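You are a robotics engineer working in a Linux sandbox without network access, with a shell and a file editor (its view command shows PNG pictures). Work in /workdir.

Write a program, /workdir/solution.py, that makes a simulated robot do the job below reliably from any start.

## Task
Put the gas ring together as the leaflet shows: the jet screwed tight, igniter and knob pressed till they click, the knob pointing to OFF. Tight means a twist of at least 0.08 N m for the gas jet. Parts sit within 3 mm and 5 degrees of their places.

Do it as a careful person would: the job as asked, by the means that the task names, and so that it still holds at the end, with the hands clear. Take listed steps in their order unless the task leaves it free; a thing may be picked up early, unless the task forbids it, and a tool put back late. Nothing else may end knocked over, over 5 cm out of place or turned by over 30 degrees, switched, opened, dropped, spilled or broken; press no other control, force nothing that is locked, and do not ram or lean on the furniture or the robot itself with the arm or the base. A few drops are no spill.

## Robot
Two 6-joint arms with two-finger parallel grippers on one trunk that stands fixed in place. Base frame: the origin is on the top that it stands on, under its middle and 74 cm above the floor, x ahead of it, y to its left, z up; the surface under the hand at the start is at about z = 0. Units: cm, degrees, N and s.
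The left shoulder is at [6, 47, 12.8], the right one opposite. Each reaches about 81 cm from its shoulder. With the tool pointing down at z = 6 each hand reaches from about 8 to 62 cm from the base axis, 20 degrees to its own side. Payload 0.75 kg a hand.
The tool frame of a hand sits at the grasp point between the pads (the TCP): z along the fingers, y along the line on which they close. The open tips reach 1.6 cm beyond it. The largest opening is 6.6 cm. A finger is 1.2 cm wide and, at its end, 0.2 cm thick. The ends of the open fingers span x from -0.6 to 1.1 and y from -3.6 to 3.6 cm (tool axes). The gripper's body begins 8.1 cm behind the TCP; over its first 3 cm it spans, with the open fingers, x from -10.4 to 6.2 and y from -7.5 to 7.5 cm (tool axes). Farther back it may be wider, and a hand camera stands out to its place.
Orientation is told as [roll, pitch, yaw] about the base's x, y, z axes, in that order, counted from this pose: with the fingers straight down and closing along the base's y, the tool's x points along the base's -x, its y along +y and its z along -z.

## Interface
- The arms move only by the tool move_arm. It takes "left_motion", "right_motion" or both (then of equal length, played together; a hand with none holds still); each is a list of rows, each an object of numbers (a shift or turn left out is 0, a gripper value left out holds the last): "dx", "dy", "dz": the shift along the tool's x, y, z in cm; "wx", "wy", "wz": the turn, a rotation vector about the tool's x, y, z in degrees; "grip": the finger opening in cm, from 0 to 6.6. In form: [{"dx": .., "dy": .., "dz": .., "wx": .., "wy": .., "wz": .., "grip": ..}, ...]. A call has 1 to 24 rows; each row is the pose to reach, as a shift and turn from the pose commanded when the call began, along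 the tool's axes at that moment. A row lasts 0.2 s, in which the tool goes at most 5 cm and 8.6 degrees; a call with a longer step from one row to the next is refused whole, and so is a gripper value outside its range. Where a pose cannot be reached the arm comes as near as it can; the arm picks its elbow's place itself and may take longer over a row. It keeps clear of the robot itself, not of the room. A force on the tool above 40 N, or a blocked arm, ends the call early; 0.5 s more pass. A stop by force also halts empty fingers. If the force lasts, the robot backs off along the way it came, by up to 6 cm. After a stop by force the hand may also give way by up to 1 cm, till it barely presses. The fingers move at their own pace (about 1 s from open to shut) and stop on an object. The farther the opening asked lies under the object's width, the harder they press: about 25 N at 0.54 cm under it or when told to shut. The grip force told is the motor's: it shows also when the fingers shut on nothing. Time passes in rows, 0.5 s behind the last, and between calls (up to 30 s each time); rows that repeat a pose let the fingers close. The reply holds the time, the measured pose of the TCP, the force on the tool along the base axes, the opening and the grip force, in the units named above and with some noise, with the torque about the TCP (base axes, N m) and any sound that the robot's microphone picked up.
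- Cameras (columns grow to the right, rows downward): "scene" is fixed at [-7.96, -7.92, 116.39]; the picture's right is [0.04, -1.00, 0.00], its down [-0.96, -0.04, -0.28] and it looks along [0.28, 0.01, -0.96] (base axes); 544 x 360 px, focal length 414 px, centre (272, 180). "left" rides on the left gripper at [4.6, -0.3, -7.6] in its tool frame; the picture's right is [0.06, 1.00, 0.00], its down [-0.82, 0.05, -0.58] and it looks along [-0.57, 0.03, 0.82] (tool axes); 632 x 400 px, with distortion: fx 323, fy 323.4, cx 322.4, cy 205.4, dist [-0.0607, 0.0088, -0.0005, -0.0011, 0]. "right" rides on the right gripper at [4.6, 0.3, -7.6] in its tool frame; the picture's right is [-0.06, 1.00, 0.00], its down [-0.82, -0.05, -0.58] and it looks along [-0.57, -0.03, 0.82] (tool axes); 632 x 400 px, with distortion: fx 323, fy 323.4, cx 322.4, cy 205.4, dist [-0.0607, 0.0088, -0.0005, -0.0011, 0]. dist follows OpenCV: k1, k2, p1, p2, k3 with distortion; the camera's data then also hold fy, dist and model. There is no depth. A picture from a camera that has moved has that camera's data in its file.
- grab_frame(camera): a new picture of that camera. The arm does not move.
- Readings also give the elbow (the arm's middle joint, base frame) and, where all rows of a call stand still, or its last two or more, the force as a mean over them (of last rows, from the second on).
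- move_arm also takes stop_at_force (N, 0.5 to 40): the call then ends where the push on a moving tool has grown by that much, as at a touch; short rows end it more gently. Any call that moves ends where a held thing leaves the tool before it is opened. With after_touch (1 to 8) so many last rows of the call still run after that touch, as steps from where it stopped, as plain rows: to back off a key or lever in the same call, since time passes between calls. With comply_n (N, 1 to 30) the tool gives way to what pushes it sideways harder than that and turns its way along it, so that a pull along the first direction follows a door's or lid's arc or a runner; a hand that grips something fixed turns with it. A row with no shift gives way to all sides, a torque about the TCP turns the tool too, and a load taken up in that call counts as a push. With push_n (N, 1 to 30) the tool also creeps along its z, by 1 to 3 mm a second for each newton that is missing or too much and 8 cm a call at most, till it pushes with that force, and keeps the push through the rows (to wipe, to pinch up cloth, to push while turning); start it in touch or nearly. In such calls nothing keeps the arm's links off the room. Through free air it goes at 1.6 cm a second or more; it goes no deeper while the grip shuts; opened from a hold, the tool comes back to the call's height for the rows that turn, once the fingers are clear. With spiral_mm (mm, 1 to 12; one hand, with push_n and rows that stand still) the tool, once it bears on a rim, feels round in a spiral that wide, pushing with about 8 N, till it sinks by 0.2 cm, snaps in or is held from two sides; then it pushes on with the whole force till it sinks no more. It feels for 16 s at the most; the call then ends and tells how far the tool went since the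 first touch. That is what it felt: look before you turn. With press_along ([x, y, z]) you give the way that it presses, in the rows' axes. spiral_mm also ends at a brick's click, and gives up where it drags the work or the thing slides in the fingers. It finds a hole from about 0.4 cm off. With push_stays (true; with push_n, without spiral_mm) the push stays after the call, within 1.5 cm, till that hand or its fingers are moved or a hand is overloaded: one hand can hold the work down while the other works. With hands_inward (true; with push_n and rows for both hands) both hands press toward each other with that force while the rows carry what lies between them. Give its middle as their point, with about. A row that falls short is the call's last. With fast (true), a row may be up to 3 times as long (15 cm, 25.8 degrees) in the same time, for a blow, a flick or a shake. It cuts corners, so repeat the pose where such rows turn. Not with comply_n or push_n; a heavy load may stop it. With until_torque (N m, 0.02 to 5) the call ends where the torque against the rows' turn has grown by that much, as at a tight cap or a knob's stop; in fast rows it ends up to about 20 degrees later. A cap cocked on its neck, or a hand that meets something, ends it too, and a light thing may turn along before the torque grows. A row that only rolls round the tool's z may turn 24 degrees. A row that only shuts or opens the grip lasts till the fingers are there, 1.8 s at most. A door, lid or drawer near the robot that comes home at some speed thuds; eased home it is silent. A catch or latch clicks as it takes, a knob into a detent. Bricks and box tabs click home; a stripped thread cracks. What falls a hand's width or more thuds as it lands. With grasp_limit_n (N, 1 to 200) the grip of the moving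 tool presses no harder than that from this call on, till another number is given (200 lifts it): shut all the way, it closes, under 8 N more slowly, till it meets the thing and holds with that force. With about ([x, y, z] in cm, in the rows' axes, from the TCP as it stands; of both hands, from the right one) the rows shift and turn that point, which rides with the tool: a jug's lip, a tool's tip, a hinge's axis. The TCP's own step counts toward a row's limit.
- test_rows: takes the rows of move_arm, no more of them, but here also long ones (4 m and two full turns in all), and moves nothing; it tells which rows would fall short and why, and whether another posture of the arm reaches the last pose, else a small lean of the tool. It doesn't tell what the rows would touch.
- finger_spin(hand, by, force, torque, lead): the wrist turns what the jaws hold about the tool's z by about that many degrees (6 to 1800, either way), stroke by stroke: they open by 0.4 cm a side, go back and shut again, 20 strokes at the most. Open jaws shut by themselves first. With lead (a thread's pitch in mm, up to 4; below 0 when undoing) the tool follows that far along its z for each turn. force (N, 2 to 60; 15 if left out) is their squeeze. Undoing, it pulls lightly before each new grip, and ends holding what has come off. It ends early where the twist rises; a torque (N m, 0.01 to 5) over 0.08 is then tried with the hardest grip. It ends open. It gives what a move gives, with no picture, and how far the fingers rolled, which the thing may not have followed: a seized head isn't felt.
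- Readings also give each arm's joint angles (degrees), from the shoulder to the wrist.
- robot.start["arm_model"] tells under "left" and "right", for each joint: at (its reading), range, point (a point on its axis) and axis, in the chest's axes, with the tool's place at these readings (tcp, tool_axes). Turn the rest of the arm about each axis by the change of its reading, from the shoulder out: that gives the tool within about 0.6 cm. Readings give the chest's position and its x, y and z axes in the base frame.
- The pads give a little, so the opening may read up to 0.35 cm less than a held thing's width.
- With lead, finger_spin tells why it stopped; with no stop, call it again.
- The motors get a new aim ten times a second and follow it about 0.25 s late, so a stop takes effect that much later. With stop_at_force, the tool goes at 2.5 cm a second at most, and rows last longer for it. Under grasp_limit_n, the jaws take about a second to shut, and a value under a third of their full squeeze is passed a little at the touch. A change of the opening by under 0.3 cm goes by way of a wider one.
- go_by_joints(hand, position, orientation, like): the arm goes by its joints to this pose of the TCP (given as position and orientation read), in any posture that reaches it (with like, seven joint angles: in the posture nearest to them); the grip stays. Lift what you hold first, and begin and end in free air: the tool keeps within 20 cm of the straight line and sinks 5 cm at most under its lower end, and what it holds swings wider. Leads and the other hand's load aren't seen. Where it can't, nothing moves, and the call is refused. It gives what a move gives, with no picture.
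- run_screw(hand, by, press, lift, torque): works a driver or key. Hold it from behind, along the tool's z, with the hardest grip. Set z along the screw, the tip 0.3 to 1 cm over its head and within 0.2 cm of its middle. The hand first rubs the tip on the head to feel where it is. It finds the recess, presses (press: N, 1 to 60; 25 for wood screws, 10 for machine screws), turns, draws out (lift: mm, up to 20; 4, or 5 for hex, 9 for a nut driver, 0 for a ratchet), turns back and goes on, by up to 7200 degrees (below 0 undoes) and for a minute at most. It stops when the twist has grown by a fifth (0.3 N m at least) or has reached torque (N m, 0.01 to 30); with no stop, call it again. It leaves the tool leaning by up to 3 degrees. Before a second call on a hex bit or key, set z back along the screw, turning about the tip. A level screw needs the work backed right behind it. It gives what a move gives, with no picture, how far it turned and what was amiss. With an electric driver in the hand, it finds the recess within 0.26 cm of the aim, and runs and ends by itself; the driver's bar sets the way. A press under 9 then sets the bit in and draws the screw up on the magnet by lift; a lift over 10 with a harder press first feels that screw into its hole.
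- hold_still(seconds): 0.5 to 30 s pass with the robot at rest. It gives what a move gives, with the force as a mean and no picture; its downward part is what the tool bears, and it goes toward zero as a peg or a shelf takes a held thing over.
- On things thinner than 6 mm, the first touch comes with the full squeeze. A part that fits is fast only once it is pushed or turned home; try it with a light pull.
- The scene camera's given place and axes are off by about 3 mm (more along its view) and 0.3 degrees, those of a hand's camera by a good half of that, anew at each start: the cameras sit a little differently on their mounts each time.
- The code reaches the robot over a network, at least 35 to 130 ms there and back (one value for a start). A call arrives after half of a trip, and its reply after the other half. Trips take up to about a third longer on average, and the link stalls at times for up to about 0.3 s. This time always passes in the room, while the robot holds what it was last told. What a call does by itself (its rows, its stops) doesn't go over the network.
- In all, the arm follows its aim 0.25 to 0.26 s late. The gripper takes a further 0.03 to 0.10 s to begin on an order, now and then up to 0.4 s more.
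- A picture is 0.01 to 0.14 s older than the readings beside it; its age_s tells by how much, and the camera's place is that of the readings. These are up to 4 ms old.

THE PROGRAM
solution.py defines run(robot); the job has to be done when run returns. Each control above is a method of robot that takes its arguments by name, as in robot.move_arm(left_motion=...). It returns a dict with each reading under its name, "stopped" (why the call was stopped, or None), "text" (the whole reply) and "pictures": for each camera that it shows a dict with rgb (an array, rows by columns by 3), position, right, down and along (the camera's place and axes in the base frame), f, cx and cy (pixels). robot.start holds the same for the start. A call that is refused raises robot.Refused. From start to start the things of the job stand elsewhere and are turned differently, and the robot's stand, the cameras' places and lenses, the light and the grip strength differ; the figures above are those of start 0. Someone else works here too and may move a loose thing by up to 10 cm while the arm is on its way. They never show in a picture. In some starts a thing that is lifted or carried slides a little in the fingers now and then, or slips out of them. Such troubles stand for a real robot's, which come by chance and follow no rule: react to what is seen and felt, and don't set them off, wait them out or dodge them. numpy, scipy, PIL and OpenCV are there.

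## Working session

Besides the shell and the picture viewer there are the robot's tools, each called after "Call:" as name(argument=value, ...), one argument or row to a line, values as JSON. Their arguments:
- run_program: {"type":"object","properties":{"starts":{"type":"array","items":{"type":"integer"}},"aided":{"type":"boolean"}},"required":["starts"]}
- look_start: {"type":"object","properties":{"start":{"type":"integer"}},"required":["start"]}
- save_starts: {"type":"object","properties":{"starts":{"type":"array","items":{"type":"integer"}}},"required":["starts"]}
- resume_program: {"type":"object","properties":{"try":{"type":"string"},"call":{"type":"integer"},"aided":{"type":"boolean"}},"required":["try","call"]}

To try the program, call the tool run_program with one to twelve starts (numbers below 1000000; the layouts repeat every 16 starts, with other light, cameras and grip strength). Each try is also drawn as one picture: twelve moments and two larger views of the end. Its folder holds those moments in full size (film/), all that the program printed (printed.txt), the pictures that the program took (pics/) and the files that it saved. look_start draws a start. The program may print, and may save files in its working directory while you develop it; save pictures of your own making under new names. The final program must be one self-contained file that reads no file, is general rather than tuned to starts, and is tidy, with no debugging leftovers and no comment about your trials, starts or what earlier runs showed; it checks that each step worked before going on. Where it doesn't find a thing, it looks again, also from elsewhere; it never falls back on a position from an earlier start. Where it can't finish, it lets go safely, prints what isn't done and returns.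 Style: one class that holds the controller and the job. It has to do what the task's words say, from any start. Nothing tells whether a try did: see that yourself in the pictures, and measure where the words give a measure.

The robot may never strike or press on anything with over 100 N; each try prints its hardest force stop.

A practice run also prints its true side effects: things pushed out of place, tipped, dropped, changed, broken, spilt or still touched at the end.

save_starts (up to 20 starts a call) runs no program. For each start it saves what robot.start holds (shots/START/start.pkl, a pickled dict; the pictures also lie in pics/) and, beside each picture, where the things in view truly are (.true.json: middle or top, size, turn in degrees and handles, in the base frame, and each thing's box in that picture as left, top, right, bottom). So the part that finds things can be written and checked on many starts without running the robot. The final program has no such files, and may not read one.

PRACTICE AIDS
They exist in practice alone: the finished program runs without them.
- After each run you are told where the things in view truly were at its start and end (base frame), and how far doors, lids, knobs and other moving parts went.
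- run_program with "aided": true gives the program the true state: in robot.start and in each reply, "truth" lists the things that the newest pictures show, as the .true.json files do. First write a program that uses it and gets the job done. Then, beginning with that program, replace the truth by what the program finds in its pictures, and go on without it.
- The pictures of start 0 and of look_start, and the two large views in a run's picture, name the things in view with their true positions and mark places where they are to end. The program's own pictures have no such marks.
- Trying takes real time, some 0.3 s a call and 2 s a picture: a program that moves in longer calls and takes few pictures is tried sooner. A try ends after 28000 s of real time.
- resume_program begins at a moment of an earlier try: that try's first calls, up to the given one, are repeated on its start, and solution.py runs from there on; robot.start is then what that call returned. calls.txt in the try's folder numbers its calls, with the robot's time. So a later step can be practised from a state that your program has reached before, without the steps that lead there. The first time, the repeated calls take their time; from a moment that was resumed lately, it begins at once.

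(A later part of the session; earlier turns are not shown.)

```bash
cd /workdir; cat src/e_ctrl.py src/f_plan.py
```

```text
class Trouble(Exception):
    """A step did not work out."""


class GasRingFitter:
    """Drives both arms and puts the gas ring together."""

    def __init__(self, robot):
        self.robot = robot
        self.reply = robot.start
        self.offsets = {hand: np.zeros(6) for hand in HANDS}
        self.mount = dict(CAMERA_MOUNT)
        self.command = {hand: self.read_pose(hand) for hand in HANDS}
        self.command_known = dict.fromkeys(HANDS, False)
        self.pushed = {hand: np.zeros(6) for hand in HANDS}
        self.masks = {}
        self.lenses = {}
        self.heard = ""
        self.busy = None
        self.chance = np.random.default_rng(0)
        self.base = None
        self.base_from_scene = None
        self.base_sightings = []
        self.wall = shoulder("left")[1] + 11
        self.boards = []
        self.places = {}
        self.load = dict.fromkeys(HANDS)
        self.fitted = []

    # ------------------------------------------------------------ readings

    def read_pose(self, hand):
        return pose(self.reply[hand + "_position"], tool_axes(self.reply[hand + "_orientation"]))

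    def motor_angles(self, hand, read=None):
        q = joints_for(hand, self.read_pose(hand) if read is None else read)
        return np.delete(self.reply[hand + "_joint angles"], 2) if q is None else q

    def joints(self, hand):
        """The true joint angles: the motors' readings and their calibrated offsets."""
        return self.motor_angles(hand) + self.offsets[hand]

    def tool(self, hand):
        return forward(hand, self.joints(hand))

    def width(self, hand):
        return float(self.reply[hand + "_width"])

    def force(self, hand):
        return np.array(self.reply[hand + "_contact_force"], float)

    def note(self, reply):
        self.reply = reply
        self.heard += " ".join(line for line in reply["text"].lower().splitlines() if "sound" in line or "heard" in line)
        return reply

    # ------------------------------------------------------------ moving

    def play(self, hand, commands, grip=None, **options):
        """Sends commanded poses as rows. True if the arm went through all of them."""
        start, rows = self.command[hand], []
        for T in commands:
            local = inverse(start) @ T
            rows.append(dict(zip(("dx", "dy", "dz", "wx", "wy", "wz"), map(float, np.r_[local[:3, 3], rotation_vector(local)]))))
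            if grip is not None:
                rows[-1]["grip"] = float(grip)
        reply = self.note(self.robot.move_arm(**{hand + "_motion": rows}, **options))
        through = not reply["stopped"] and "out of reach" not in reply["text"]
        if through and not {"push_n", "comply_n"} & set(options):
            self.command[hand] = commands[-1]
        else:
            self.lose_command(hand)
        return through

    def lose_command(self, hand):
        self.command[hand] = self.read_pose(hand)
        self.command_known[hand] = False
        self.pushed[hand] = np.zeros(6)

    def regain_command(self, hand):
        """In free air: gives the arm an absolute command, so that the rows' origin is known again."""
        q = self.motor_angles(hand)
        T = forward(hand, q - friction_band(hand, q)[0])
        angles = Rotation.from_matrix(T[:3, :3] @ TOOL_DOWN).as_euler("xyz", degrees=True)
        self.note(self.robot.go_by_joints(hand=hand, position=T[:3, 3].tolist(), orientation=angles.tolist(),
                                          like=list(self.reply[hand + "_joint angles"])))
        self.command[hand], self.command_known[hand] = T, True

    def lead_for(self, hand, q, way):
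        """How far each joint trails its command while it moves that way."""
        sag, half = friction_band(hand, q)
        return sag - 0.85 * way * half

    def follow(self, hand, path, grip=None, step=3.5, **options):
        """Runs through true joint angles, with the commands led so that sag and friction cancel."""
        here = self.motor_angles(hand)
        commanded = joints_for(hand, self.command[hand])
        trail = np.zeros(6) if commanded is None else here - commanded
        aims, previous, way = [], here, self.pushed[hand].copy()
        sag = friction_band(hand, here)[0]
        for q in path:
            q = q - self.offsets[hand]
            reach = difference(forward(hand, q), forward(hand, previous))
            count = int(np.ceil(max(np.linalg.norm(reach[:3]) / step, np.abs(q - previous).max() / 7.5,
                                    np.linalg.norm(reach[3:]) / 7.5, 1e-6)))
            moves = np.abs(q - previous) > 0.03
            again = moves & (np.sign(q - previous) == way)
            way = np.where(moves, np.sign(q - previous), way)
            for between in np.linspace(previous, q, count + 1)[1:]:
                now = friction_band(hand, between)[0]
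                trail, sag = trail + now - sag, now
                lead = self.lead_for(hand, between, way)
                loaded = again & (way * (trail - lead) < 0) & (np.abs(q - here).max() < 2)
                trail = np.where(moves & ~loaded, lead, trail)
                aims.append(forward(hand, between - trail))
            previous = q
        commands = [self.command[hand]]
        for aim in aims:
            gap = difference(aim, commands[-1])
            count = int(np.ceil(max(np.linalg.norm(gap[:3]) / 4.8, np.linalg.norm(gap[3:]) / 8.3, 1e-6)))
            commands += [nudged(commands[-1], gap * (i + 1) / count) for i in range(count)]
        for first in range(1, len(commands), 24):
            if not self.play(hand, commands[first:first + 24], grip, **options):
                return False
        self.pushed[hand] = way
        return True

    def line(self, hand, goal, start=None, spacing=1.0):
        """Joint angles along the straight line to a tool pose, or None where the arm cannot follow it."""
        start = self.tool(hand) if start is None else start
        gap = difference(goal, start)
        count = int(np.ceil(max(np.linalg.norm(gap[:3]) / spacing, np.linalg.norm(gap[3:]) / 5, 1e-6)))
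        path = [joints_for(hand, nudged(start, gap * (i + 1) / count)) for i in range(count)]
        return None if any(q is None for q in path) else path

    def glide(self, hand, goal, spacing=1.0, **options):
        path = self.line(hand, goal, spacing=spacing)
        if path is None:
            raise Trouble("the %s arm does not reach" % hand)
        return self.follow(hand, path, **options)

    def creep(self, hand, step):
        """A small step of some joints. A joint that turns back may fall short, but does not overshoot."""
        q, commanded = self.motor_angles(hand), joints_for(hand, self.command[hand])
        if commanded is None:
            raise Trouble("the %s arm is at the end of its reach" % hand)
        way = np.sign(step) * (np.abs(step) > 0.02)
        sag, half = friction_band(hand, q)
        onward, afresh = commanded + step * np.abs(way), q + step - sag + 0.65 * way * half
        self.pushed[hand] = np.where(way == 0, self.pushed[hand], way)
        aim = np.where(way * (afresh - onward) > 0, afresh, onward)
        count = int(np.ceil(max(np.abs(aim - commanded).max() / 1.5, 1)))
        return self.play(hand, [forward(hand, between) for between in np.linspace(commanded, aim, count + 1)[1:]])

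    def steer(self, hand, goal, point, within=0.03, slack=0.15, tries=8):
        """Brings a point of the tool to where it lies with the tool at goal, within slack in height.
        The wrist has least friction, so it makes the sideways corrections; the shoulder alone sets the height."""
        for _ in range(tries):
            q = self.joints(hand)
            miss = difference(goal @ pose(point), forward(hand, q) @ pose(point))
            if np.linalg.norm(miss[:2]) < within and abs(miss[2]) < slack and abs(miss[5]) < 0.4:
                return True
            joints, axes = ([1, 3, 4, 5], [0, 1, 2, 5]) if abs(miss[2]) > 0.7 * slack else ([3, 4, 5], [0, 1, 5])
            step = np.zeros(6)
            step[joints] = np.linalg.lstsq(jacobian(hand, q, point)[np.ix_(axes, joints)], miss[axes], rcond=1e-2)[0]
            if not self.creep(hand, step):
                raise Trouble("the %s hand met something" % hand)
        return np.linalg.norm(apply(goal, point)[:2] - apply(self.tool(hand), point)[:2]) < 3 * within

    def sink(self, hand, depth):
        """Lowers the hand a little by the shoulder alone, so that it cannot stray sideways."""
        step = np.zeros(6)
        step[1] = -depth / jacobian(hand, self.joints(hand))[2, 1]
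        return self.creep(hand, step)

    def push(self, hand, depth, step=0.3, **options):
        """Moves the command straight down (up, if depth is below zero)."""
        count = int(np.ceil(abs(depth) / step))
        return self.play(hand, [shifted(self.command[hand], -depth * (i + 1) / count * EZ) for i in range(count)], **options)

    def set_grip(self, hand, opening, **options):
        self.play(hand, [self.command[hand]], opening, **options)
        return self.width(hand)

    # ------------------------------------------------------------ looking

    def grab(self, camera):
        return make_view(self.robot.grab_frame(camera=camera)["pictures"][camera])

    def look(self, hand):
        """A picture of that hand's camera, at its calibrated place, with the fingers masked."""
        view = self.grab(hand)
        view.hand, view.width, view.postures = hand, self.width(hand), {each: self.joints(each) for each in HANDS}
        view.angles = self.motor_angles(hand, view.T @ inverse(CAMERA_MOUNT[hand]))
        return self.place_view(view)

    def place_view(self, view):
        view.tool = forward(view.hand, view.angles + self.offsets[view.hand])
        view.T = view.tool @ self.mount[view.hand]
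        key = (view.hand, round(view.width, 1))
        if key not in self.masks:
            height, width = view.free.shape
            rays = camera_rays(view, np.mgrid[0:height:2, 0:width:2][::-1].reshape(2, -1).T + 0.5)
            mount = self.mount[view.hand]
            clear = cast(finger_solids(key[1], True), mount[:3, 3], rays @ mount[:3, :3].T)[1] < 0
            clear = cv2.resize(clear.reshape((height + 1) // 2, -1).astype(np.float32), (width, height), interpolation=cv2.INTER_NEAREST)
            self.masks[key] = cv2.erode(clear, np.ones((3, 3), np.uint8))
        view.free, view.slopes = self.masks[key], {}
        if view.width > WIDE - 0.2:
            inner = cv2.erode(view.free, np.ones((31, 31), np.uint8), borderValue=0)
            self.lenses[view.hand] = Record(lens=view.lens, dist=view.dist, free=inner)
        return view

    # ------------------------------------------------------------ calibration

    def calibrate_mount(self, hand, views):
        """Where the camera sits on the hand, from the edges of the fingers."""
        sights = [(Record(**{**vars(view), "free": np.ones_like(view.free)}), finger_solids(view.width),
                   lambda x: inverse(nudged(CAMERA_MOUNT[hand], x)), ()) for view in views]
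        step, _, _ = fit_edges(sights, np.zeros(6), lambda x: x / [0.12, 0.12, 0.12, 0.17, 0.17, 0.17], (20, 12, 6, 3, 2), 5)
        self.mount[hand] = nudged(CAMERA_MOUNT[hand], step)
        self.masks = {}

    def see_base(self, view):
        """The base's pose in the camera, with its covariance, or None."""
        seen = max((search_shift(view, BASE, turned(EZ, roll) @ inverse(view.T) @ self.base, 60, 4, (), 10) for roll in (-6, -3, 0, 3, 6)),
                   key=lambda found: found[0])[1]
        step, covariance, (match,) = fit_edges([(view, BASE, lambda x: pose(x[:3], rotation(x[3:])) @ seen, ())],
                                               np.zeros(6), lambda x: x / (1, 1, 1, 3, 3, 3), (12, 8, 5, 3, 2, 2))
        if match.share < 0.6 or match.count < 60:
            return None
        return Record(hand=view.hand, angles=view.angles, seen=pose(step[:3], rotation(step[3:])) @ seen,
                      covariance=covariance, match=match)

    def solve_offsets(self):
        """The joint offsets of both arms and the base's place that explain all sightings of the base best."""
        slack = np.diag(np.square([0.04, 0.04, 0.04, 0.12, 0.12, 0.12]))
        scales = [np.linalg.inv(np.linalg.cholesky(s.covariance + slack)) for s in self.base_sightings]

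        def misses(x):
            base = on_table(x[12:])
            out = [x[:12] / np.tile([1.0, 0.5, 1.0, 2.5, 2.0, 3.5], 2), (x[12:] - self.base_from_scene) / [1.0, 1.0, 1.0]]
            for s, scale in zip(self.base_sightings, scales):
                camera = forward(s.hand, s.angles + (x[:6] if s.hand == "left" else x[6:12])) @ self.mount[s.hand]
                off = inverse(camera) @ base @ inverse(s.seen)
                out.append(scale @ np.r_[off[:3, 3], rotation_vector(off)])
            return np.concatenate(out)

        start = np.r_[self.offsets["left"], self.offsets["right"], self.base[:2, 3], heading(self.base[:2, 0])]
        fit = least_squares(misses, start, loss="soft_l1", f_scale=2.0)
        self.offsets = {"left": fit.x[:6], "right": fit.x[6:12]}
        self.base = on_table(fit.x[12:])
        return fit

    # ------------------------------------------------------------ planning

    def furniture(self):
        """What stands on the table for good: the robot's own posts, the base, and the leaflet behind it."""
        posts = [(MAST + PEDESTALS, np.eye(4))]
        return posts if self.base is None else posts + [(BASE, self.base), (LEAFLET, self.base @ LEAFLET_ON_BASE)]

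    def obstacles(self, without=None):
        return ([(TABLE, np.eye(4)), (WALL, pose((0, self.wall, 0)))] + self.furniture() + [(BOARD, T) for T in self.boards]
                + [(PARTS[name].solids, T) for name, T in self.places.items() if name != without])

    def carried(self, hand, width=None):
        """Spheres for the fingers and for what they hold."""
        spheres, load = finger_spheres(self.width(hand) if width is None else width), self.load[hand]
        return np.vstack([spheres, moved(load.in_tool, surface_spheres(PARTS[load.name].solids, 0.1))]) if load else spheres

    def gap(self, hand, postures, carried, obstacles, mind_other_arm=False):
        spheres = np.vstack([arm_spheres(hand, q, carried) for q in postures])
        least = clearance(spheres, obstacles)
        if mind_other_arm:
            other = OTHER[hand]
            theirs = arm_spheres(other, self.joints(other), finger_spheres(self.width(other))[::6])
            least = min(least, (cdist(spheres[:, :3], theirs[:, :3]) - spheres[:, 3:] - theirs[:, 3]).min() - 1.5)
        return least

    def route(self, hand, goal, width=None):
        """Joint angles to pass on the way to the posture goal, or None."""
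        start, carried, obstacles = self.joints(hand), self.carried(hand, width), self.obstacles()
        ends = [self.gap(hand, [q], carried, obstacles, True) for q in (start, goal)]

        def free(a, b):
            count = int(np.abs((b - a) * (1.1, 1.1, 0.8, 0.4, 0.4, 0.2)).max() / 1.2) + 2
            wanted = min([1.2] + [end - 0.15 for end, q in zip(ends, (start, goal)) if q is a or q is b])
            postures = np.linspace(a, b, count)
            return all(self.gap(hand, postures[first::4], carried, obstacles, True) > wanted for first in (2, 0, 1, 3) if first < count)

        def raised(q, height, inward=0.0):
            T = forward(hand, q)
            outward = unit((T[:3, 3] - shoulder(hand)) * (1, 1, 0))
            for lean in range(0, 41, 5):
                turn = (lean if q[2] < 90 else -lean) * np.cross(outward, EZ)
                lifted = joints_for(hand, nudged(T, np.r_[height * EZ - inward * outward, turn]))
                if joint_strain(lifted) < 2:
                    return lifted
            return q

        options = [[]]
        for up, down in ((3, 3), (7, 3), (3, 7), (7, 7), (12, 12)):
            first, last = raised(start, up), raised(goal, down)
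            options += [[first, last], [first, raised((first + last) / 2, 2, 8), last]]
        chance = np.random.default_rng(1)
        for _ in range(80):
            first, last = (raised(q, chance.uniform(1, 12), chance.uniform(-2, 6)) for q in (start, goal))
            between = [first + (last - first) * share + chance.normal(0, (6, 0, 0, 0, 8, 25))
                       for share in np.sort(chance.uniform(0.1, 0.9, chance.integers(1, 3)))]
            options.append([first, *(raised(q, chance.uniform(0, 10), chance.uniform(-6, 18)) for q in between), last])
        for via in options:
            stops = [start, *via, goal]
            if all(joint_strain(q) < np.inf for q in via) and all(free(a, b) for a, b in zip(stops, stops[1:])):
                return stops[1:]
        return None

    def travel(self, hand, goal, grip=None):
        """Takes the tool through free air to the pose goal."""
        q, self.busy = joints_for(hand, goal), hand
        if not self.command_known[hand]:
            self.regain_command(hand)
        path = None if q is None else self.route(hand, q, grip)
        if path is None and q is not None and self.park(OTHER[hand]):
            path = self.route(hand, q, grip)
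        if path is None:
            raise Trouble("no free way for the %s arm" % hand)
        if not self.follow(hand, path, grip):
            raise Trouble("the %s arm was stopped on its way" % hand)

    def park(self, hand, place=PARKED):
        """Takes the arm aside. True if it had to move."""
        goal = pose(np.multiply(place, (1, SIDE[hand], 1)), TOOL_DOWN)
        if np.linalg.norm(self.tool(hand)[:3, 3] - goal[:3, 3]) < 3:
            return False
        if not self.command_known[hand]:
            self.regain_command(hand)
        path = self.route(hand, joints_for(hand, goal))
        return path is not None and self.follow(hand, path)

    def grasps(self, name):
        """Ways to hold a part, with the tool's pose in the part's frame."""
        for grip in PARTS[name].holds:
            for yaw, tilt in itertools.product(grip.yaws, grip.tilts):
                tool = pose(grip.point, rotation(yaw * EZ) @ rotation(tilt * EY) @ TOOL_DOWN) @ pose((-grip.pad, 0, -PAD_Z))
                yield Record(hold=grip, yaw=yaw, tilt=tilt, tool=tool)

    def stroke_cost(self, hand, T, rise, width, obstacles):
        """What it costs to come down by rise to the tool pose T with that opening; infinite where that cannot be done."""
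        postures = [joints_for(hand, shifted(T, share * rise)) for share in (0, 0.3, 1)]
        strain = max(joint_strain(q) for q in postures)
        if strain == np.inf:
            return strain
        gap = self.gap(hand, postures, finger_spheres(width), obstacles)
        return strain + 1.5 * ramp(0.8 - gap, 0, 0.8) ** 2 if gap > 0.03 else np.inf

    @staticmethod
    def way_up(T):
        """The steepest way along which open fingers at T slide off what lies between them."""
        return unit(EZ - T[2, 1] * T[:3, 1])

    def plan_move(self, name, start, goals, tilt_limit=90, hands=HANDS, shunned=()):
        """The best hand, grasp and goal to take a part from the pose start to one of the poses goals, or None."""
        part, obstacles, options = PARTS[name], self.obstacles(name), []
        for hand, grasp in itertools.product(hands, self.grasps(name)):
            T = start @ grasp.tool
            if abs(grasp.tilt) <= tilt_limit and T[2, 2] < -0.3 and abs(T[2, 1]) < 0.45:
                cost = (grasp.tilt / 25) ** 2 + 8 * T[2, 1] ** 2 + joint_strain(joints_for(hand, T))
                cost += sum(2.0 * (hand == h and abs(wrap(heading(T[:3, 1]) - way, 180)) < 35) for h, way in shunned)
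                if cost < np.inf:
                    options.append((cost, hand, grasp, T))
        best, endings = None, {}
        for cost, hand, grasp, T in sorted(options, key=lambda option: option[0]):
            if best and cost > best.cost:
                break
            key = (hand, grasp.tilt) if part.round else (hand, grasp.tilt, grasp.yaw, id(grasp.hold))
            if key not in endings:
                endings[key] = self.plan_ending(hand, name, grasp.tool, grasp.hold, goals)
            if endings[key]:
                cost += endings[key].cost + self.stroke_cost(hand, T, HOVER * self.way_up(T), grasp.hold.opening, obstacles)
                if cost < (best.cost if best else np.inf):
                    best = Record(cost=cost, hand=hand, grasp=grasp, goal=endings[key].goal)
        return best

    def plan_ending(self, hand, name, tool, grip, goals):
        """The best goal and turn to set down a part that is held with the tool at that pose in its frame, or None."""
        part, obstacles, best = PARTS[name], self.obstacles(name), None
        options = [(joint_strain(joints_for(hand, goal @ turned(EZ, turn) @ tool)), goal, turn) for goal in goals for turn in part.turns]
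        for cost, goal, turn in sorted(options, key=lambda option: option[0]):
            if cost >= (best.cost / 2 if best else np.inf):
                break
            T = goal @ turned(EZ, turn)
            cost += self.stroke_cost(hand, T @ tool, (part.entry + 2) * EZ, min(grip.width + 1.0, 6.6), obstacles)
            if cost < (best.cost if best else np.inf):
                best = Record(cost=cost, goal=goal, pose=T)
        return best
```

```bash
cd /workdir; cat src/g_see.py src/g_survey.py; cat exp.py solution.py dev.py ds.py t26.py
```

```text
    # ------------------------------------------------------------ measuring

    def hiders(self, view, without=None):
        """What may stand between this camera and the thing named without."""
        back = inverse(view.T)
        things = [(PARTS[name].solids, back @ T) for name, T in self.places.items() if name != without]
        things += [] if without is None else [(BASE, back @ self.base)]
        things = [(solids, T) for solids, T in things if T[2, 3] > 0 and np.hypot(*T[:2, 3]) < 1.5 * T[2, 3] + 15]
        load = self.load.get(view.hand)
        if load and load.name != without:
            things.append((PARTS[load.name].solids, inverse(self.mount[view.hand]) @ load.in_tool))
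        return things

    def refine(self, name, T, views, spread, reaches=(8, 5, 3, 2, 2), axes=np.eye(3), hidden=True, pivot=None):
        """Fits a part's pose to pictures. spread: how far it may be off along and about axes.
        The pose holds for the last picture; the others may be out by the calibration's error."""
        part = PARTS[name]
        middle = pose(part.height / 2 * EZ if pivot is None else pivot)
        start, back = T @ middle, inverse(middle)

        def place(x):
            return nudged(start, np.r_[axes @ x[:3], axes @ x[3:6]]) @ back

        def in_view(number):
            camera, slack = inverse(views[number].T), slice(6 + 3 * number, 9 + 3 * number)
            return lambda x: camera @ shifted(place(x), x[slack] if number < len(views) - 1 else 0)

        spread = np.r_[spread, np.full(3 * len(views) - 3, 0.12)]
        sights = [(view, part.solids, in_view(n), self.hiders(view, name) if hidden else ()) for n, view in enumerate(views)]
        x, covariance, matches = fit_edges(sights, np.zeros(len(spread)), lambda x: x / spread, reaches, 4.0 if part.radius > 5 else 2.5)
        return Record(T=place(x), step=x[:6], error=np.sqrt(np.diag(covariance))[:6], matches=matches, share=matches[-1].share,
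                      quality=float(np.mean([match.quality for match in matches])))

    def slid_to_fit(self, name, T, view, distance):
        """The pose, up to that far from T at the same height, where the part's outline fits the picture best."""
        part, seen = PARTS[name], inverse(view.T) @ T
        radius = distance * view.lens[0, 0] / np.linalg.norm(seen[:3, 3])
        score, found = search_shift(view, part.solids, seen, radius, max(2.0, radius / 20), self.hiders(view, name), 4.0 + part.radius / 2)
        middle = apply(T, part.height / 2 * EZ)
        pixel = to_pixels(view, apply(found, [part.height / 2 * EZ]))
        return score, shifted(T, on_level(view, pixel, middle[2])[0] - middle)

    def measure_load(self, hand, view):
        """Where the held part sits between the fingers. It can pitch about the line between their tips."""
        load = self.load[hand]
        tips = np.array([load.hold.pad, 0, 1.3])
        fits = []
        for pitch in (0, -3, 3, -7, 7, -12, 12):
            start = pose(tips) @ turned(EY, pitch) @ pose(-tips) @ load.in_tool
            fits.append(self.refine(load.name, view.tool @ start, [view], (0.2, 0.08, 0.12, 1.5, 4, 2), (12, 8, 5, 3, 2, 2),
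                                    view.tool[:3, :3], False, apply(inverse(start), tips)))
            if fits[-1].share > 0.68:
                break
        fit = max(fits, key=lambda fit: fit.share)
        load.in_tool = inverse(view.tool) @ fit.T
        return fit

    def measure_base(self, view):
        """The base's pose as this picture shows it, or None."""
        camera, hiders = inverse(view.T), self.hiders(view)
        sights = [(view, BASE, lambda x: camera @ nudged(self.base, x), hiders)]
        for name in self.fitted:
            on_base = inverse(self.base) @ self.places[name]
            sights.append((view, PARTS[name].solids, lambda x, T=on_base: camera @ nudged(self.base, x) @ T,
                           self.hiders(view, name)))
        x, covariance, matches = fit_edges(sights, np.zeros(6), lambda x: x / (0.3, 0.3, 0.15, 0.3, 0.3, 0.6), (10, 6, 4, 2, 2))
        return Record(T=nudged(self.base, x), step=x, error=np.sqrt(np.diag(covariance)), matches=matches)

    # ------------------------------------------------------------ finding the base

    def scene_view(self):
        """A picture of the fixed camera, with the arms masked."""
        view = self.grab("scene")
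        for hand in HANDS:
            blank(view, view.free, arm_spheres(hand, self.joints(hand), finger_spheres(self.width(hand))))
        return view

    @staticmethod
    def base_in_scene(view):
        """The base's pose as the fixed camera shows it, or None: a white deck on a coloured table, then its edges."""
        light, yellow, red = tones(cv2.GaussianBlur(view.rgb, (0, 0), 1.0))
        table = project(view, [(x, y, 0) for x in range(5, 55, 2) for y in range(-55, 56, 2)])
        table = table[sample(view.free, table) > 0.99]
        brightest = np.argsort(sample(light, table))[-len(table) // 16:]
        white = [np.median(sample(tone, table[brightest])) for tone in (light, yellow, red)]
        whiteness = ramp(light - white[0], -0.9, -0.4) * ramp(np.hypot(yellow - white[1], red - white[2]), 0.2, 0.08)
        whiteness = ((whiteness - 0.5) * view.free).astype(np.float32)
        deck = [(x, y, DECK) for x in np.arange(-14.5, 10, 2) for y in np.arange(-10.5, 11, 3)]
        shell = np.array(upright(BASE_OUTLINE, 0, DECK))
        guesses = []
        for x, y, yaw in itertools.product(range(20, 54, 2), range(-24, 25, 2), range(-30, 31, 10)):
            T = on_table((x, y, yaw))
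            hull = cv2.convexHull(project(view, apply(T, shell)).astype(np.float32))[:, 0]
            around = hull.mean(0) + 1.22 * (np.linspace(hull, np.roll(hull, 1, 0), 6) - hull.mean(0))
            guesses.append((sample(whiteness, project(view, apply(T, deck))).mean()
                            - 0.7 * sample(whiteness, around).mean(), T))
        camera, tried = inverse(view.T), []
        for _, T in sorted(guesses, key=lambda guess: -guess[0])[:600]:
            if any(np.linalg.norm(difference(T, other) / (3, 3, 1, 1, 1, 12)) < 1 for other in tried):
                continue
            tried.append(T)
            x, _, (match,) = fit_edges([(view, BASE, lambda x: camera @ T @ on_table(x), ())], np.zeros(3),
                                       lambda x: x / (3, 3, 8), (8, 6, 4, 3, 2), 2.5)
            if match.share > 0.62 and match.count > 70:
                return T @ on_table(x)
        return None

    def find_base(self):
        """Takes the arms aside and finds the base; if they hide it there, they move and it is looked for again."""
        for aside in (PARKED, (30, 44, 34), (46, 46, 16)):
            for hand in HANDS:
                self.park(hand, aside)
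            self.base = self.base_in_scene(self.scene_view())
            if self.base is not None:
                self.base_from_scene = np.r_[self.base[:2, 3], heading(self.base[:2, 0])]
                return
        raise Trouble("the base was not found")

    def viewpoint(self, hand, target, distance, yaw, tilt, row=-0.15):
        """The tool's pose from which the camera shows target that far away, above the fingers."""
        camera = pose(axes=rotation(yaw * EZ) @ rotation(tilt * EY) @ TOOL_DOWN) @ self.mount[hand]
        return shifted(camera @ inverse(self.mount[hand]), target - apply(camera, distance * unit((0, row, 1))))

    def easy(self, hand, T, obstacles, strain=1.6):
        q = joints_for(hand, T)
        return joint_strain(q) < strain and self.gap(hand, [q], self.carried(hand, WIDE), obstacles) > 1.3

    def calibrate(self):
        """Finds each camera's place on its hand and the offsets of the joints, from pictures of the base."""
        for hand in HANDS:
            views, sightings = [], []
            for yaw, tilt, distance in ((0, 10, 26), (-50, 0, 22), (-100, 15, 24), (45, 20, 22), (-25, -10, 27), (-75, 25, 28), (20, 0, 30)):
                poses = (self.viewpoint(hand, apply(self.base, (-5, aside * SIDE[hand], DECK)), distance, yaw * SIDE[hand], tilt)
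                         for aside in range(0, 14, 2))
                T = next((T for T in poses if self.easy(hand, T, self.obstacles())), None)
                if T is None:
                    continue
                self.travel(hand, T, 3.5 if len(views) == 1 else WIDE)
                views.append(self.look(hand))
                if len(views) >= 4:
                    self.calibrate_mount(hand, views)
                    sightings = [found for found in (self.see_base(self.place_view(view)) for view in views) if found]
                if len(sightings) >= 4:
                    break
            if len(sightings) < 3:
                raise Trouble("the %s camera does not make out the base" % hand)
            self.base_sightings += sightings
            self.park(hand)
        self.solve_offsets()

    # ------------------------------------------------------------ looking for parts

    def sweep(self, cells, wanted, reach=44):
        """Yields pictures that show the cells (points), the most wanted ones first, until next to none is left unseen."""
        wanted = np.array(wanted, float)
        total = wanted.sum()
        while wanted.sum() > 0.004 * total:
            options, obstacles, now = [], self.obstacles(), {hand: self.joints(hand) for hand in HANDS}
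            for target in cells[self.chance.choice(len(cells), 500, p=wanted / wanted.sum())]:
                hand = HANDS[int(target[1] < self.chance.normal(0, 8))]
                T = self.viewpoint(hand, target, self.chance.uniform(0.65, 0.85) * reach, self.chance.uniform(-180, 180),
                                   self.chance.uniform(-40, 5), self.chance.uniform(-0.4, -0.1))
                q = joints_for(hand, T)
                if joint_strain(q) < 1.6 and T[0, 3] > 8 and abs(T[1, 3]) < 55:
                    options.append(Record(hand=hand, T=T, shown=self.shown(hand, T, cells, reach),
                                          effort=100 + np.abs(q - now[hand]).max() + 30 * (hand != self.busy)))

            def worth(option):
                return wanted @ option.shown / option.effort

            options = list(itertools.islice((o for o in sorted(options, key=worth, reverse=True) if self.easy(o.hand, o.T, obstacles)), 8))
            for option in options:
                option.shown &= self.unhidden(apply(option.T, self.mount[option.hand][:3, 3]), cells)
            best = max(options, key=worth, default=None)
            if best is None or wanted @ best.shown < 0.002 * total:
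                return
            wanted[best.shown] = 0
            self.travel(best.hand, best.T, WIDE)
            yield self.look(best.hand)

    def shown(self, hand, T, cells, reach):
        """Which cells the camera has well in its picture with the tool at T."""
        lens = Record(**{**vars(self.lenses[hand]), "T": T @ self.mount[hand]})
        ray = cells - lens.T[:3, 3]
        distance = np.linalg.norm(ray, axis=1)
        return (sample(lens.free, project(lens, cells)) > 0.99) & (distance < reach) & (ray[:, 2] < -0.6 * distance)

    def unhidden(self, eye, cells):
        return first_hit(self.furniture(), eye, unit(cells - eye)) > np.linalg.norm(cells - eye, axis=1) - 0.5

    def table_mask(self, view):
        """Where the picture shows the table and what lies on it, not the robot, the furniture or the wall."""
        height, width = view.free.shape
        rays = camera_rays(view, np.mgrid[0:height:4, 0:width:4][::-1].reshape(2, -1).T + 1.5) @ view.T[:3, :3].T
        clear = np.isinf(first_hit(self.furniture(), view.T[:3, 3], rays)).reshape(-(-height // 4), -1).astype(np.float32)
        mask = view.free * cv2.resize(cv2.erode(clear, np.ones((3, 3), np.uint8)), (width, height), interpolation=cv2.INTER_NEAREST)
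        for hand in HANDS:
            spheres = arm_spheres(hand, view.postures[hand], finger_spheres(WIDE)[::3])
            blank(view, mask, spheres[:9] if hand == view.hand else spheres)
        return mask

    def table_cells(self):
        """Points all over the free table that the arms can reach."""
        cells = np.array([(x, y, 0.8) for x in np.arange(4, 62, 2.5) for y in np.arange(-65, 66, 2.5)])
        keep = np.min([np.linalg.norm(cells - shoulder(hand), axis=1) for hand in HANDS], 0) < 62
        for solids, T in self.furniture():
            keep &= np.min([distance_to(solid, apply(inverse(T), cells)) for solid in solids], 0) > 0.5
        return cells[keep]

    def recognise(self, name, view, point, turn, level, distance=2.0):
        """Tries the ways in which the part can rest near point. Returns the fit that the picture bears out best."""
        guesses = []
        for tilt, turns in RESTS[name].items():
            found = [self.slid_to_fit(name, resting(name, tilt, turn + each, point, level), view, distance) for each in turns]
            guesses += sorted(found, key=lambda guess: -guess[0])[:2]
        guesses = sorted(guesses, key=lambda guess: -guess[0])
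        fits = [self.refine(name, T, [view], (0.5, 0.5, 0.4, 6, 6, 12), (5, 4, 3, 2, 2)) for score, T in guesses[:4] if score > 0.6 * guesses[0][0]]
        return max(fits, key=lambda fit: fit.quality, default=None)
import sys; sys.path.insert(0,'/workdir')
from dev import *
import copy
class X(GasRingFitter):
    def __init__(s,robot):
        s.f=open('log.txt','w'); s.views=[]; s.truth={}; s.tag=''; s.ncall=0; s.t0=time.time(); s.upd(robot.start); super().__init__(robot)
    def log(s,*a): print(*a,file=s.f,flush=True)
    def upd(s,r):
        for t in r.get('truth') or []: s.truth[t['name']+('L' if t['name']=='blue board' and t['centre'][1]>5 else '')]=t
    def note(s,r):
        s.ncall+=1; s.upd(r); super().note(r)
        ex=[l for l in r['text'].split('\n') if not l.startswith(('left_','right_','right j','left j','chest','time','stops so','hardest'))]
        if ex: s.log('    #%d t=%.1f'%(s.ncall,r['time_s']),ex)
        return r
    def grab(s,camera):
        s.ncall+=1; r=s.robot.grab_frame(camera=camera); s.upd(r); s.inview=[t['name'] for t in r.get('truth') or []]; return make_view(r['pictures'][camera])
    def look(s,h):
        v=super().look(h); v.tag=s.tag; v.call=s.ncall; v.truth=copy.deepcopy(s.truth); v.inview=s.inview; v.qs={k:s.joints(k) for k in HANDS}; s.views.append(pack(v)); return v
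    def save(s):
        for v in s.views: v['tool']=forward(v['hand'],v['angles']+s.offsets[v['hand']]); v['T']=v['tool']@s.mount[v['hand']]
        pickle.dump(dict(views=s.views,base=s.base,truth=s.truth,offsets=s.offsets,mount=s.mount),open('data.pkl','wb'))
    def true_base(s):
        c=s.truth['gas ring base']; return on_table((c['centre'][0],c['centre'][1],c['yaw']+90))@pose((1.7,0,0))
import sys; sys.path.insert(0,'/workdir')
from exp import *
def run(robot):
    s=X(robot)
    try:
        s.find_base(); s.log('scene',difference(s.base,s.true_base()),time.time()-s.t0)
        s.tag='calib'; s.calibrate(); s.log('calib',difference(s.base,s.true_base()),min(round(b.match.share,2) for b in s.base_sightings),time.time()-s.t0)
        s.tag='survey'; c=s.table_cells()
        for v in itertools.islice(s.sweep(c,np.ones(len(c))),10): pass
        s.log(time.time()-s.t0)
    finally: s.save()
import sys,json,glob,pickle,os,time
_src=''.join(open(_f).read() for _f in sorted(glob.glob('/workdir/src/[a-y]_*.py')))
open('/tmp/_all_%d.py'%os.getuid(),'w').write(_src)
exec(compile(_src,'/tmp/_all_%d.py'%os.getuid(),'exec'))
from mont import mont
np.set_printoptions(precision=2,suppress=True,linewidth=200)
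def load(path):
    j=json.load(open(path+'.json')); j['rgb']=cv2.imread(path+'.png')[...,::-1]; return make_view(j)
def TT(p,o=(0,0,0)): return pose(p,tool_axes(o))
def overlay(view,items,scale=2,crop=None,gamma=.8,spacing=4,pad=.62):
    im=(255*(view.rgb[...,::-1]/255)**gamma).astype(np.uint8); alluv=[]; cols=[]
    for solids,T in items:
        C=inverse(view.T)@T
        e=visible_edges(solids,view,C,spacing)
        alluv.append(to_pixels(view,apply(C,e.points))); cols+=[(0,0,255) if a!=b else (0,255,0) for a,b in zip(e.behind,e.ahead)]
    uv=np.vstack(alluv) if alluv else np.zeros((0,2)); size=(int(im.shape[1]*scale),int(im.shape[0]*scale)); M=np.array([[scale,0,(scale-1)/2],[0,scale,(scale-1)/2]],float)
    if crop:
        size=(crop,crop)
        c,w=((uv.min(0)+uv.max(0))/2,max((uv.max(0)-uv.min(0)).max()*pad,16)) if len(uv) else (np.array(im.shape[1::-1])/2,300)
        k=crop/2/w; M=np.array([[k,0,crop/2-c[0]*k],[0,k,crop/2-c[1]*k]])
    im=cv2.warpAffine(im,M,size,flags=cv2.INTER_CUBIC)
    for p,c in zip(uv@M[:,:2].T+M[:,2],cols): cv2.circle(im,tuple((p*16).astype(int)),14,c,-1,cv2.LINE_AA,4)
    return im
def pack(v):
    d=dict(vars(v)); d['rgb']=cv2.imencode('.png',v.rgb.astype(np.uint8))[1]; d['free']=cv2.imencode('.png',(v.free*255).astype(np.uint8))[1]; d['slopes']={}; return d
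def unpack(d):
    d=dict(d); d['rgb']=cv2.imdecode(d['rgb'],1).astype(np.float32); d['free']=cv2.imdecode(d['free'],0).astype(np.float32)/255; d['slopes']={}; return Record(**d)
from dev import *
from t17 import Fake
def datasets(pattern='runs/02[34]*/data.pkl',tags=('survey',)):
    for f in sorted(glob.glob(pattern)):
        d=pickle.load(open(f,'rb')); s=GasRingFitter(Fake(0)); s.base=d['base']; s.mount=d['mount']; s.offsets=d['offsets']
        V=[unpack(v) for v in d['views'] if v['tag'] in tags]
        for v in V:
            if not hasattr(v,'postures'): v.postures=v.qs
        yield f.split('/')[1],s,V,d['truth']
def visible(s,v,t,k,mask):
    c=np.array(t['centre']); r=PARTS[k].radius+.2
    P=np.array([c+r*np.array([np.cos(a),np.sin(a),0]) for a in np.arange(12)*np.pi/6]); d=c-v.T[:3,3]
    return (sample(mask,project(v,P))>.99).mean()*(np.linalg.norm(d)<46)*(d[2]<-.55*np.linalg.norm(d))
from ds import *
import collections
R=collections.defaultdict(list); t0=time.time(); n=0; ims=[]
for run,s,V,T in datasets():
    for i,v in enumerate(V[:10]):
        m=s.table_mask(v); n+=1
        for k in PARTS:
            sp=spot_part(k,v,m,.5); got=False
            for sc,p,turn in sp:
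                if sc<.5: continue
                f=s.recognise(k,v,p,turn,.5)
                if f is None: continue
                c=apply(f.T,PARTS[k].height/2*EZ); tilt=angle_between(f.T[:3,2],EZ)
                near=min(T,key=lambda o: np.linalg.norm(c[:2]-T[o]['centre'][:2])+(99 if o not in PARTS else 0)); d=np.linalg.norm(c[:2]-T[near]['centre'][:2])
                if k in T and np.linalg.norm(c[:2]-T[k]['centre'][:2])<2:
                    got=True; R[k].append((run[-2:],i,round(visible(s,v,T[k],k,m),1),round(sc,2),round(f.quality,2),round(tilt),T[k]['tilt'],round(float(c[2]-T[k]['centre'][2]),1)))
                else: R[k+' false'].append((round(float(f.quality),2),round(sc,2),run[-2:],i,near.split()[-1] if d<PARTS[near].radius*1.3+2 else tuple(c[:2].round().tolist())))
            if not got and k in T and visible(s,v,T[k],k,m)>.74: R[k+' miss'].append((run[-2:],i))
print((time.time()-t0)/n); pickle.dump(R,open('R.pkl','wb'))
for k in PARTS:
    print(k,'miss',R[k+' miss']); print('  true',' '.join(f'[{r[3]} {r[4]} T{r[5]}/{r[6]}]' for r in sorted(R[k],key=lambda r:r[4]) if r[2]>.7)); print('  false',len(R[k+' false']),sorted(R[k+' false'],key=lambda r:-r[0])[:7])
```

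```bash
cd /workdir; cat exp2.py t16.py t17.py mont.py; cat shots/0/pics/*scene*.true.json | head -c 3000; ls shots/0 shots/0/pics start0/pics
```

```text
import sys; sys.path.insert(0,'/workdir')
from exp import *
class Y(X):
    def setup(s):
        super().setup(); s.places={}; s.load=dict.fromkeys(HANDS); s.fitted=[]; s.boards=[]; s.bt={}; s.upd(s.robot.start)
    def upd(s,r):
        for t in r.get('truth') or []: s.truth[t['name']+('L' if t['name']=='blue board' and t['centre'][1]>5 else '')]=t
    KEEP='offsets mount command command_known pushed base base_sightings base_from_scene places load fitted boards wall leaflet ncall truth'.split()
    def check(s,label,**extra):
        pickle.dump(({k:getattr(s,k) for k in s.KEEP},extra),open(f'state_{s.ncall}.pkl','wb')); s.log('CHECKPOINT',s.ncall,label)
    def restore(s,path):
        d,extra=pickle.load(open('/workdir/runs/'+path,'rb')); vars(s).update(d); s.upd(s.robot.start); return Record(**extra)
    def tpose(s,k):
        t=s.truth[k]; return pose(t['centre'],rotation(EZ*(t['yaw']+90)))@pose((0,0,-PARTS[k].height/2))
    def begin(s):
        s.quick_calib(); del s.park
        s.wall=s.base[1,3]+66.5; s.leaflet=pose(s.base[:3,3]+[24.5,0,0])
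        s.boards=[pose((*t['centre'][:2],0),rotation(EZ*(t['yaw']+90))) for k,t in s.truth.items() if 'board' in k]
        s.places={k:s.tpose(k) for k in PARTS if k in s.truth}
    def shot(s,view,items,label):
        cv2.imwrite(f'o{s.ncall:03d}_{label}.jpg',overlay(view,items,scale=1.5)[::-1,::-1])
    def rel(s,k):
        t=s.truth[k]; c=s.truth['gas ring base']; B=pose((c['centre'][0]+1.7,c['centre'][1],0),rotation(EZ*(c['yaw']+90)))
        return f"{k} {apply(inverse(B),t['centre'])} yaw {t['yaw']-c['yaw']} tilt {t['tilt']} {t['foot_top_z']}"
    def pick(s,name,goals,limit=35,hands=HANDS):
        part=PARTS[name]
        for _ in range(4):
            s.places[name]=s.tpose(name); t0=dict(s.truth[name])
            plan=s.plan_move(name,s.places[name],goals,limit,hands); h=plan.hand; g=plan.grasp
            T=s.places[name]@g.tool; s.log('PICK',name,h,'yaw',g.yaw,'tilt',g.tilt,'cost',plan.cost)
            if s.tool(OTHER[h])[1,3]*SIDE[OTHER[h]]<25: s.park(OTHER[h])
            s.travel(h,shifted(T,HOVER*EZ),g.hold.opening); s.play(h,[s.command[h]]); v=s.look(h)
            if np.linalg.norm(np.subtract(t0['centre'],s.truth[name]['centre']))<.5: break
        sc,P=s.slid_to_fit(name,s.places[name],v,1.0)
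        fit=s.refine(name,P,[v],(.3,.3,.1,.3,.3,5) if t0['tilt']<2 else (.3,.3,.3,10,10,5)); s.log(' seen',sc,difference(fit.T,s.places[name]),fit.error,round(fit.share,2)); s.shot(v,[(part.solids,fit.T)],'hover')
        P=s.places[name]=fit.T; T=P@g.tool
        up=s.way_up(T); s.glide(h,shifted(T,1.9*up)); s.steer(h,shifted(T,1.7*up),(0,0,1),.08,.4); s.glide(h,T,spacing=.5); s.show(h,T,'down'); s.steer(h,T,(0,0,1),.08,.12,3); s.show(h,T,'down')
        s.set_grip(h,0); s.state(h,' shut %s'%difference(T,s.tool(h)))
        s.load[h]=Record(name=name,in_tool=inverse(s.tool(h))@P,hold=g.hold); del s.places[name]
        s.glide(h,shifted(T,3*EZ)); s.state(h,' lifted %s'%difference(shifted(T,3*EZ),s.tool(h))); v=s.look(h); fit=s.measure_load(h,v); s.log(' inhand',fit.step,fit.error,round(fit.share,2),s.truth[name]['tilt']); s.shot(v,[(part.solids,fit.T)],'held')
        return h
    def creep(s,h,step):
        q=s.motor_angles(h); ok=super().creep(h,step)
        if s.verbose: s.log('      creep',step,'got',s.motor_angles(h)-q)
        return ok
    verbose=False
    def bring(s,h,off=(0,0,0)):
        load=s.load[h]; name=load.name; part=PARTS[name]; seat=s.base@pose(part.seat)
        end=s.plan_ending(h,name,inverse(load.in_tool),load.hold,[seat]); on_base=inverse(s.base)@end.pose
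        goal=end.pose@inverse(load.in_tool); s.travel(h,shifted(goal,(part.entry+3.5)*EZ)); s.glide(h,shifted(goal,(part.entry+2)*EZ))
        for i in range(2):
            v=s.look(h); fit=s.measure_load(h,v); b=s.measure_base(v)
            s.log(' load',fit.step,*['%.2f/%d'%(m.share,m.count) for m in fit.matches+b.matches],'base',b.step,'\n  off',difference(fit.T,b.T@on_base),s.rel(name)); s.shot(v,[(part.solids,fit.T),(BASE,b.T)],'bring')
            goal=shifted(b.T@on_base@inverse(load.in_tool),off); pt=load.in_tool[:3,3]; n=s.ncall
            if i==0: s.glide(h,shifted(goal,(part.entry+.9)*EZ)); s.show(h,goal,'glided')
            ok=s.steer(h,shifted(goal,(part.entry+(.6,.25)[i])*EZ),pt,(.06,.03)[i],(.25,.15)[i]); s.show(h,goal,f'steered {ok} {s.ncall-n}')
        return goal,on_base
    def show(s,h,goal,msg):
        L=s.load[h].in_tool if s.load[h] else np.eye(4); s.state(h,f' {msg} {difference(s.tool(h)@L,goal@L)}')
    def release(s,h,on_base,extra=1.2):
        load=s.load[h]; s.set_grip(h,min(load.hold.width+extra,6.6)); s.load[h]=None; s.places[load.name]=s.base@on_base; s.fitted.append(load.name)
        s.glide(h,shifted(s.tool(h),3.5*EZ)); v=s.look(h); fit=s.refine(load.name,s.places[load.name],[v],(.3,.3,.3,3,3,5)); s.shot(v,[(PARTS[load.name].solids,fit.T)],'done')
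        s.log(' RESULT',s.rel(load.name),'seen',fit.step,round(fit.share,2))
import json,glob,numpy as np
def truth(s):
    T={}
    for f in glob.glob(f'/workdir/shots/{s}/pics/*.true.json'):
        j=json.load(open(f))
        j=j if isinstance(j,list) else j.get('things',j)
        for t in j: T[t['name']+('L' if t['name']=='blue board' and t['centre'][1]>5 else '')]=t
    return T
if __name__=='__main__':
  for s in range(8,16):
    T=truth(s); b=T['gas ring base']; l=T.get('leaflet',b)
    print(s,b['centre'][:2],b['yaw'],'leaf',np.round(np.array(l['centre'][:2])-b['centre'][:2],1),l['yaw'],'|',' '.join(f"{k.split()[-1][:4]}({t['centre'][0]:.0f},{t['centre'][1]:.0f},{t['centre'][2]:.1f}{',T%d'%t['tilt'] if t['tilt'] else ''})" for k,t in T.items() if k not in('gas ring base','leaflet')))
from dev import *
from t16 import truth
class Fake:
    def __init__(s,st): s.start=pickle.load(open(f'shots/{st}/start.pkl','rb'))
def world(s,T):
    c=T['gas ring base']; s.base=pose((c['centre'][0]+1.7,c['centre'][1],0),rotation(EZ*(c['yaw']+90))); s.wall=c['centre'][1]+66.5
    s.leaflet=pose(s.base[:3,3]+[24.5,0,0]); s.boards=[pose((*t['centre'][:2],0),rotation(EZ*(t['yaw']+90))) for k,t in T.items() if 'board' in k]
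    s.places={k:pose(T[k]['centre'],rotation(EZ*(T[k]['yaw']+90))@rotation(EY*T[k]['tilt']*(T[k]['tilt']>40)))@pose((0,0,-PARTS[k].height/2)) for k in PARTS if k in T}
    s.load=dict.fromkeys(HANDS)

if __name__=='__main__':
  for st in map(int,sys.argv[1:]):
    s=GasRingFitter(Fake(st)); world(s,truth(st)); out=[]
    for k,p in PARTS.items():
        seat=s.base@pose(p.seat); t=time.time()
        if k in s.places:
            b=s.plan_move(k,s.places[k],[seat],0 if k=='gas jet' else 35)
            out.append(f"{k.split()[-1]}:"+(f"{b.hand[0]}{b.grasp.tilt} c{b.cost:.1f}" if b else 'NONE')+f" {time.time()-t:.1f}s")
        s.places[k]=seat
    print(st,' | '.join(out))
import cv2,numpy as np,sys,glob
def mont(files,out='v/a.png',cols=3,scale=1.0,crop=None,flip=True,gamma=1.0):
    ims=[]
    for f in files:
        im=cv2.imread(f) if isinstance(f,str) else f
        if crop: im=im[crop[1]:crop[3],crop[0]:crop[2]]
        if flip and (not isinstance(f,str) or 'scene' not in f): im=im[::-1,::-1]
        im=cv2.resize(im,None,fx=scale,fy=scale,interpolation=cv2.INTER_CUBIC if scale>=1 else cv2.INTER_AREA)
        if gamma!=1: im=(255*(im/255.)**gamma).astype(np.uint8)
        if isinstance(f,str): cv2.putText(im,f.split('/')[-1][:-4],(3,14),0,0.5,(0,0,255),1)
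        ims.append(im)
    H=max(i.shape[0] for i in ims);W=max(i.shape[1] for i in ims)
    ims=[cv2.copyMakeBorder(i,0,H-i.shape[0],0,W-i.shape[1],0) for i in ims]
    while len(ims)%cols: ims.append(np.zeros_like(ims[0]))
    cv2.imwrite(out,np.vstack([np.hstack(ims[i:i+cols]) for i in range(0,len(ims),cols)]))
{"time_s": 0.0, "things": [{"name": "gas ring base", "centre": [35.0, -6.0, 3.8], "size": [23.0, 27.6, 7.5], "yaw": -90.0, "tilt": 0, "foot_top_z": [0.0, 7.5], "box": [227, 105, 311, 198]}, {"name": "drip bowl", "centre": [45.4, -42.7, 1.9], "size": [15.2, 15.2, 1.7], "yaw": -170.0, "tilt": 0, "foot_top_z": [1.0, 2.7], "box": [370, 98, 421, 145]}, {"name": "burner body", "centre": [17.5, -25.4, 1.7], "size": [6.0, 6.0, 3.4], "yaw": -56.0, "tilt": 0, "foot_top_z": [0.0, 3.4], "box": [327, 200, 349, 222]}, {"name": "flame crown", "centre": [22.4, -43.5, 1.7], "size": [6.0, 6.0, 1.3], "yaw": -23.0, "tilt": 0, "foot_top_z": [1.0, 2.3], "box": [390, 186, 412, 208]}, {"name": "burner cover", "centre": [25.0, -54.6, 0.9], "size": [6.0, 6.0, 1.4], "yaw": -160.0, "tilt": 5, "foot_top_z": [-0.1, 1.9], "box": [431, 181, 447, 199]}, {"name": "pan support", "centre": [41.1, 32.6, 2.9], "size": [17.5, 17.5, 4.7], "yaw": 155.0, "tilt": 3, "foot_top_z": [0.0, 5.7], "box": [112, 90, 175, 164]}, {"name": "gas jet", "centre": [23.1, 39.9, 0.8], "size": [1.7, 1.7, 1.7], "yaw": 174.0, "tilt": 89, "foot_top_z": [-0.4, 2.0], "box": [107, 181, 114, 188]}, {"name": "control knob", "centre": [15.4, 32.8, 1.2], "size": [3.8, 3.8, 2.4], "yaw": 121.0, "tilt": 0, "foot_top_z": [0.0, 2.4], "box": [125, 204, 139, 218]}, {"name": "blue board", "centre": [34.4, 25.1, 1.0], "size": [25.0, 30.0, 2.0], "yaw": -95.0, "tilt": 0, "foot_top_z": [0.0, 2.0], "box": [114, 111, 212, 204]}, {"name": "blue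 board", "centre": [33.6, -38.7, 0.5], "size": [25.0, 30.0, 1.0], "yaw": -84.0, "tilt": 0, "foot_top_z": [0.0, 1.0], "box": [336, 114, 432, 214]}, {"name": "leaflet", "centre": [61.6, -3.4, 13.3], "size": [42.0, 19.3, 26.5], "yaw": -92.0, "tilt": 0, "foot_top_z": [0.0, 26.5], "box": [186, 0, 348, 102]}]}shots/0:
pics
start.pkl

shots/0/pics:
000_left.json
000_left.png
000_left.true.json
000_right.json
000_right.png
000_right.true.json
000_scene.json
000_scene.png
000_scene.true.json

start0/pics:
000_left.json
000_left.png
000_right.json
000_right.png
000_scene.json
000_scene.png
```

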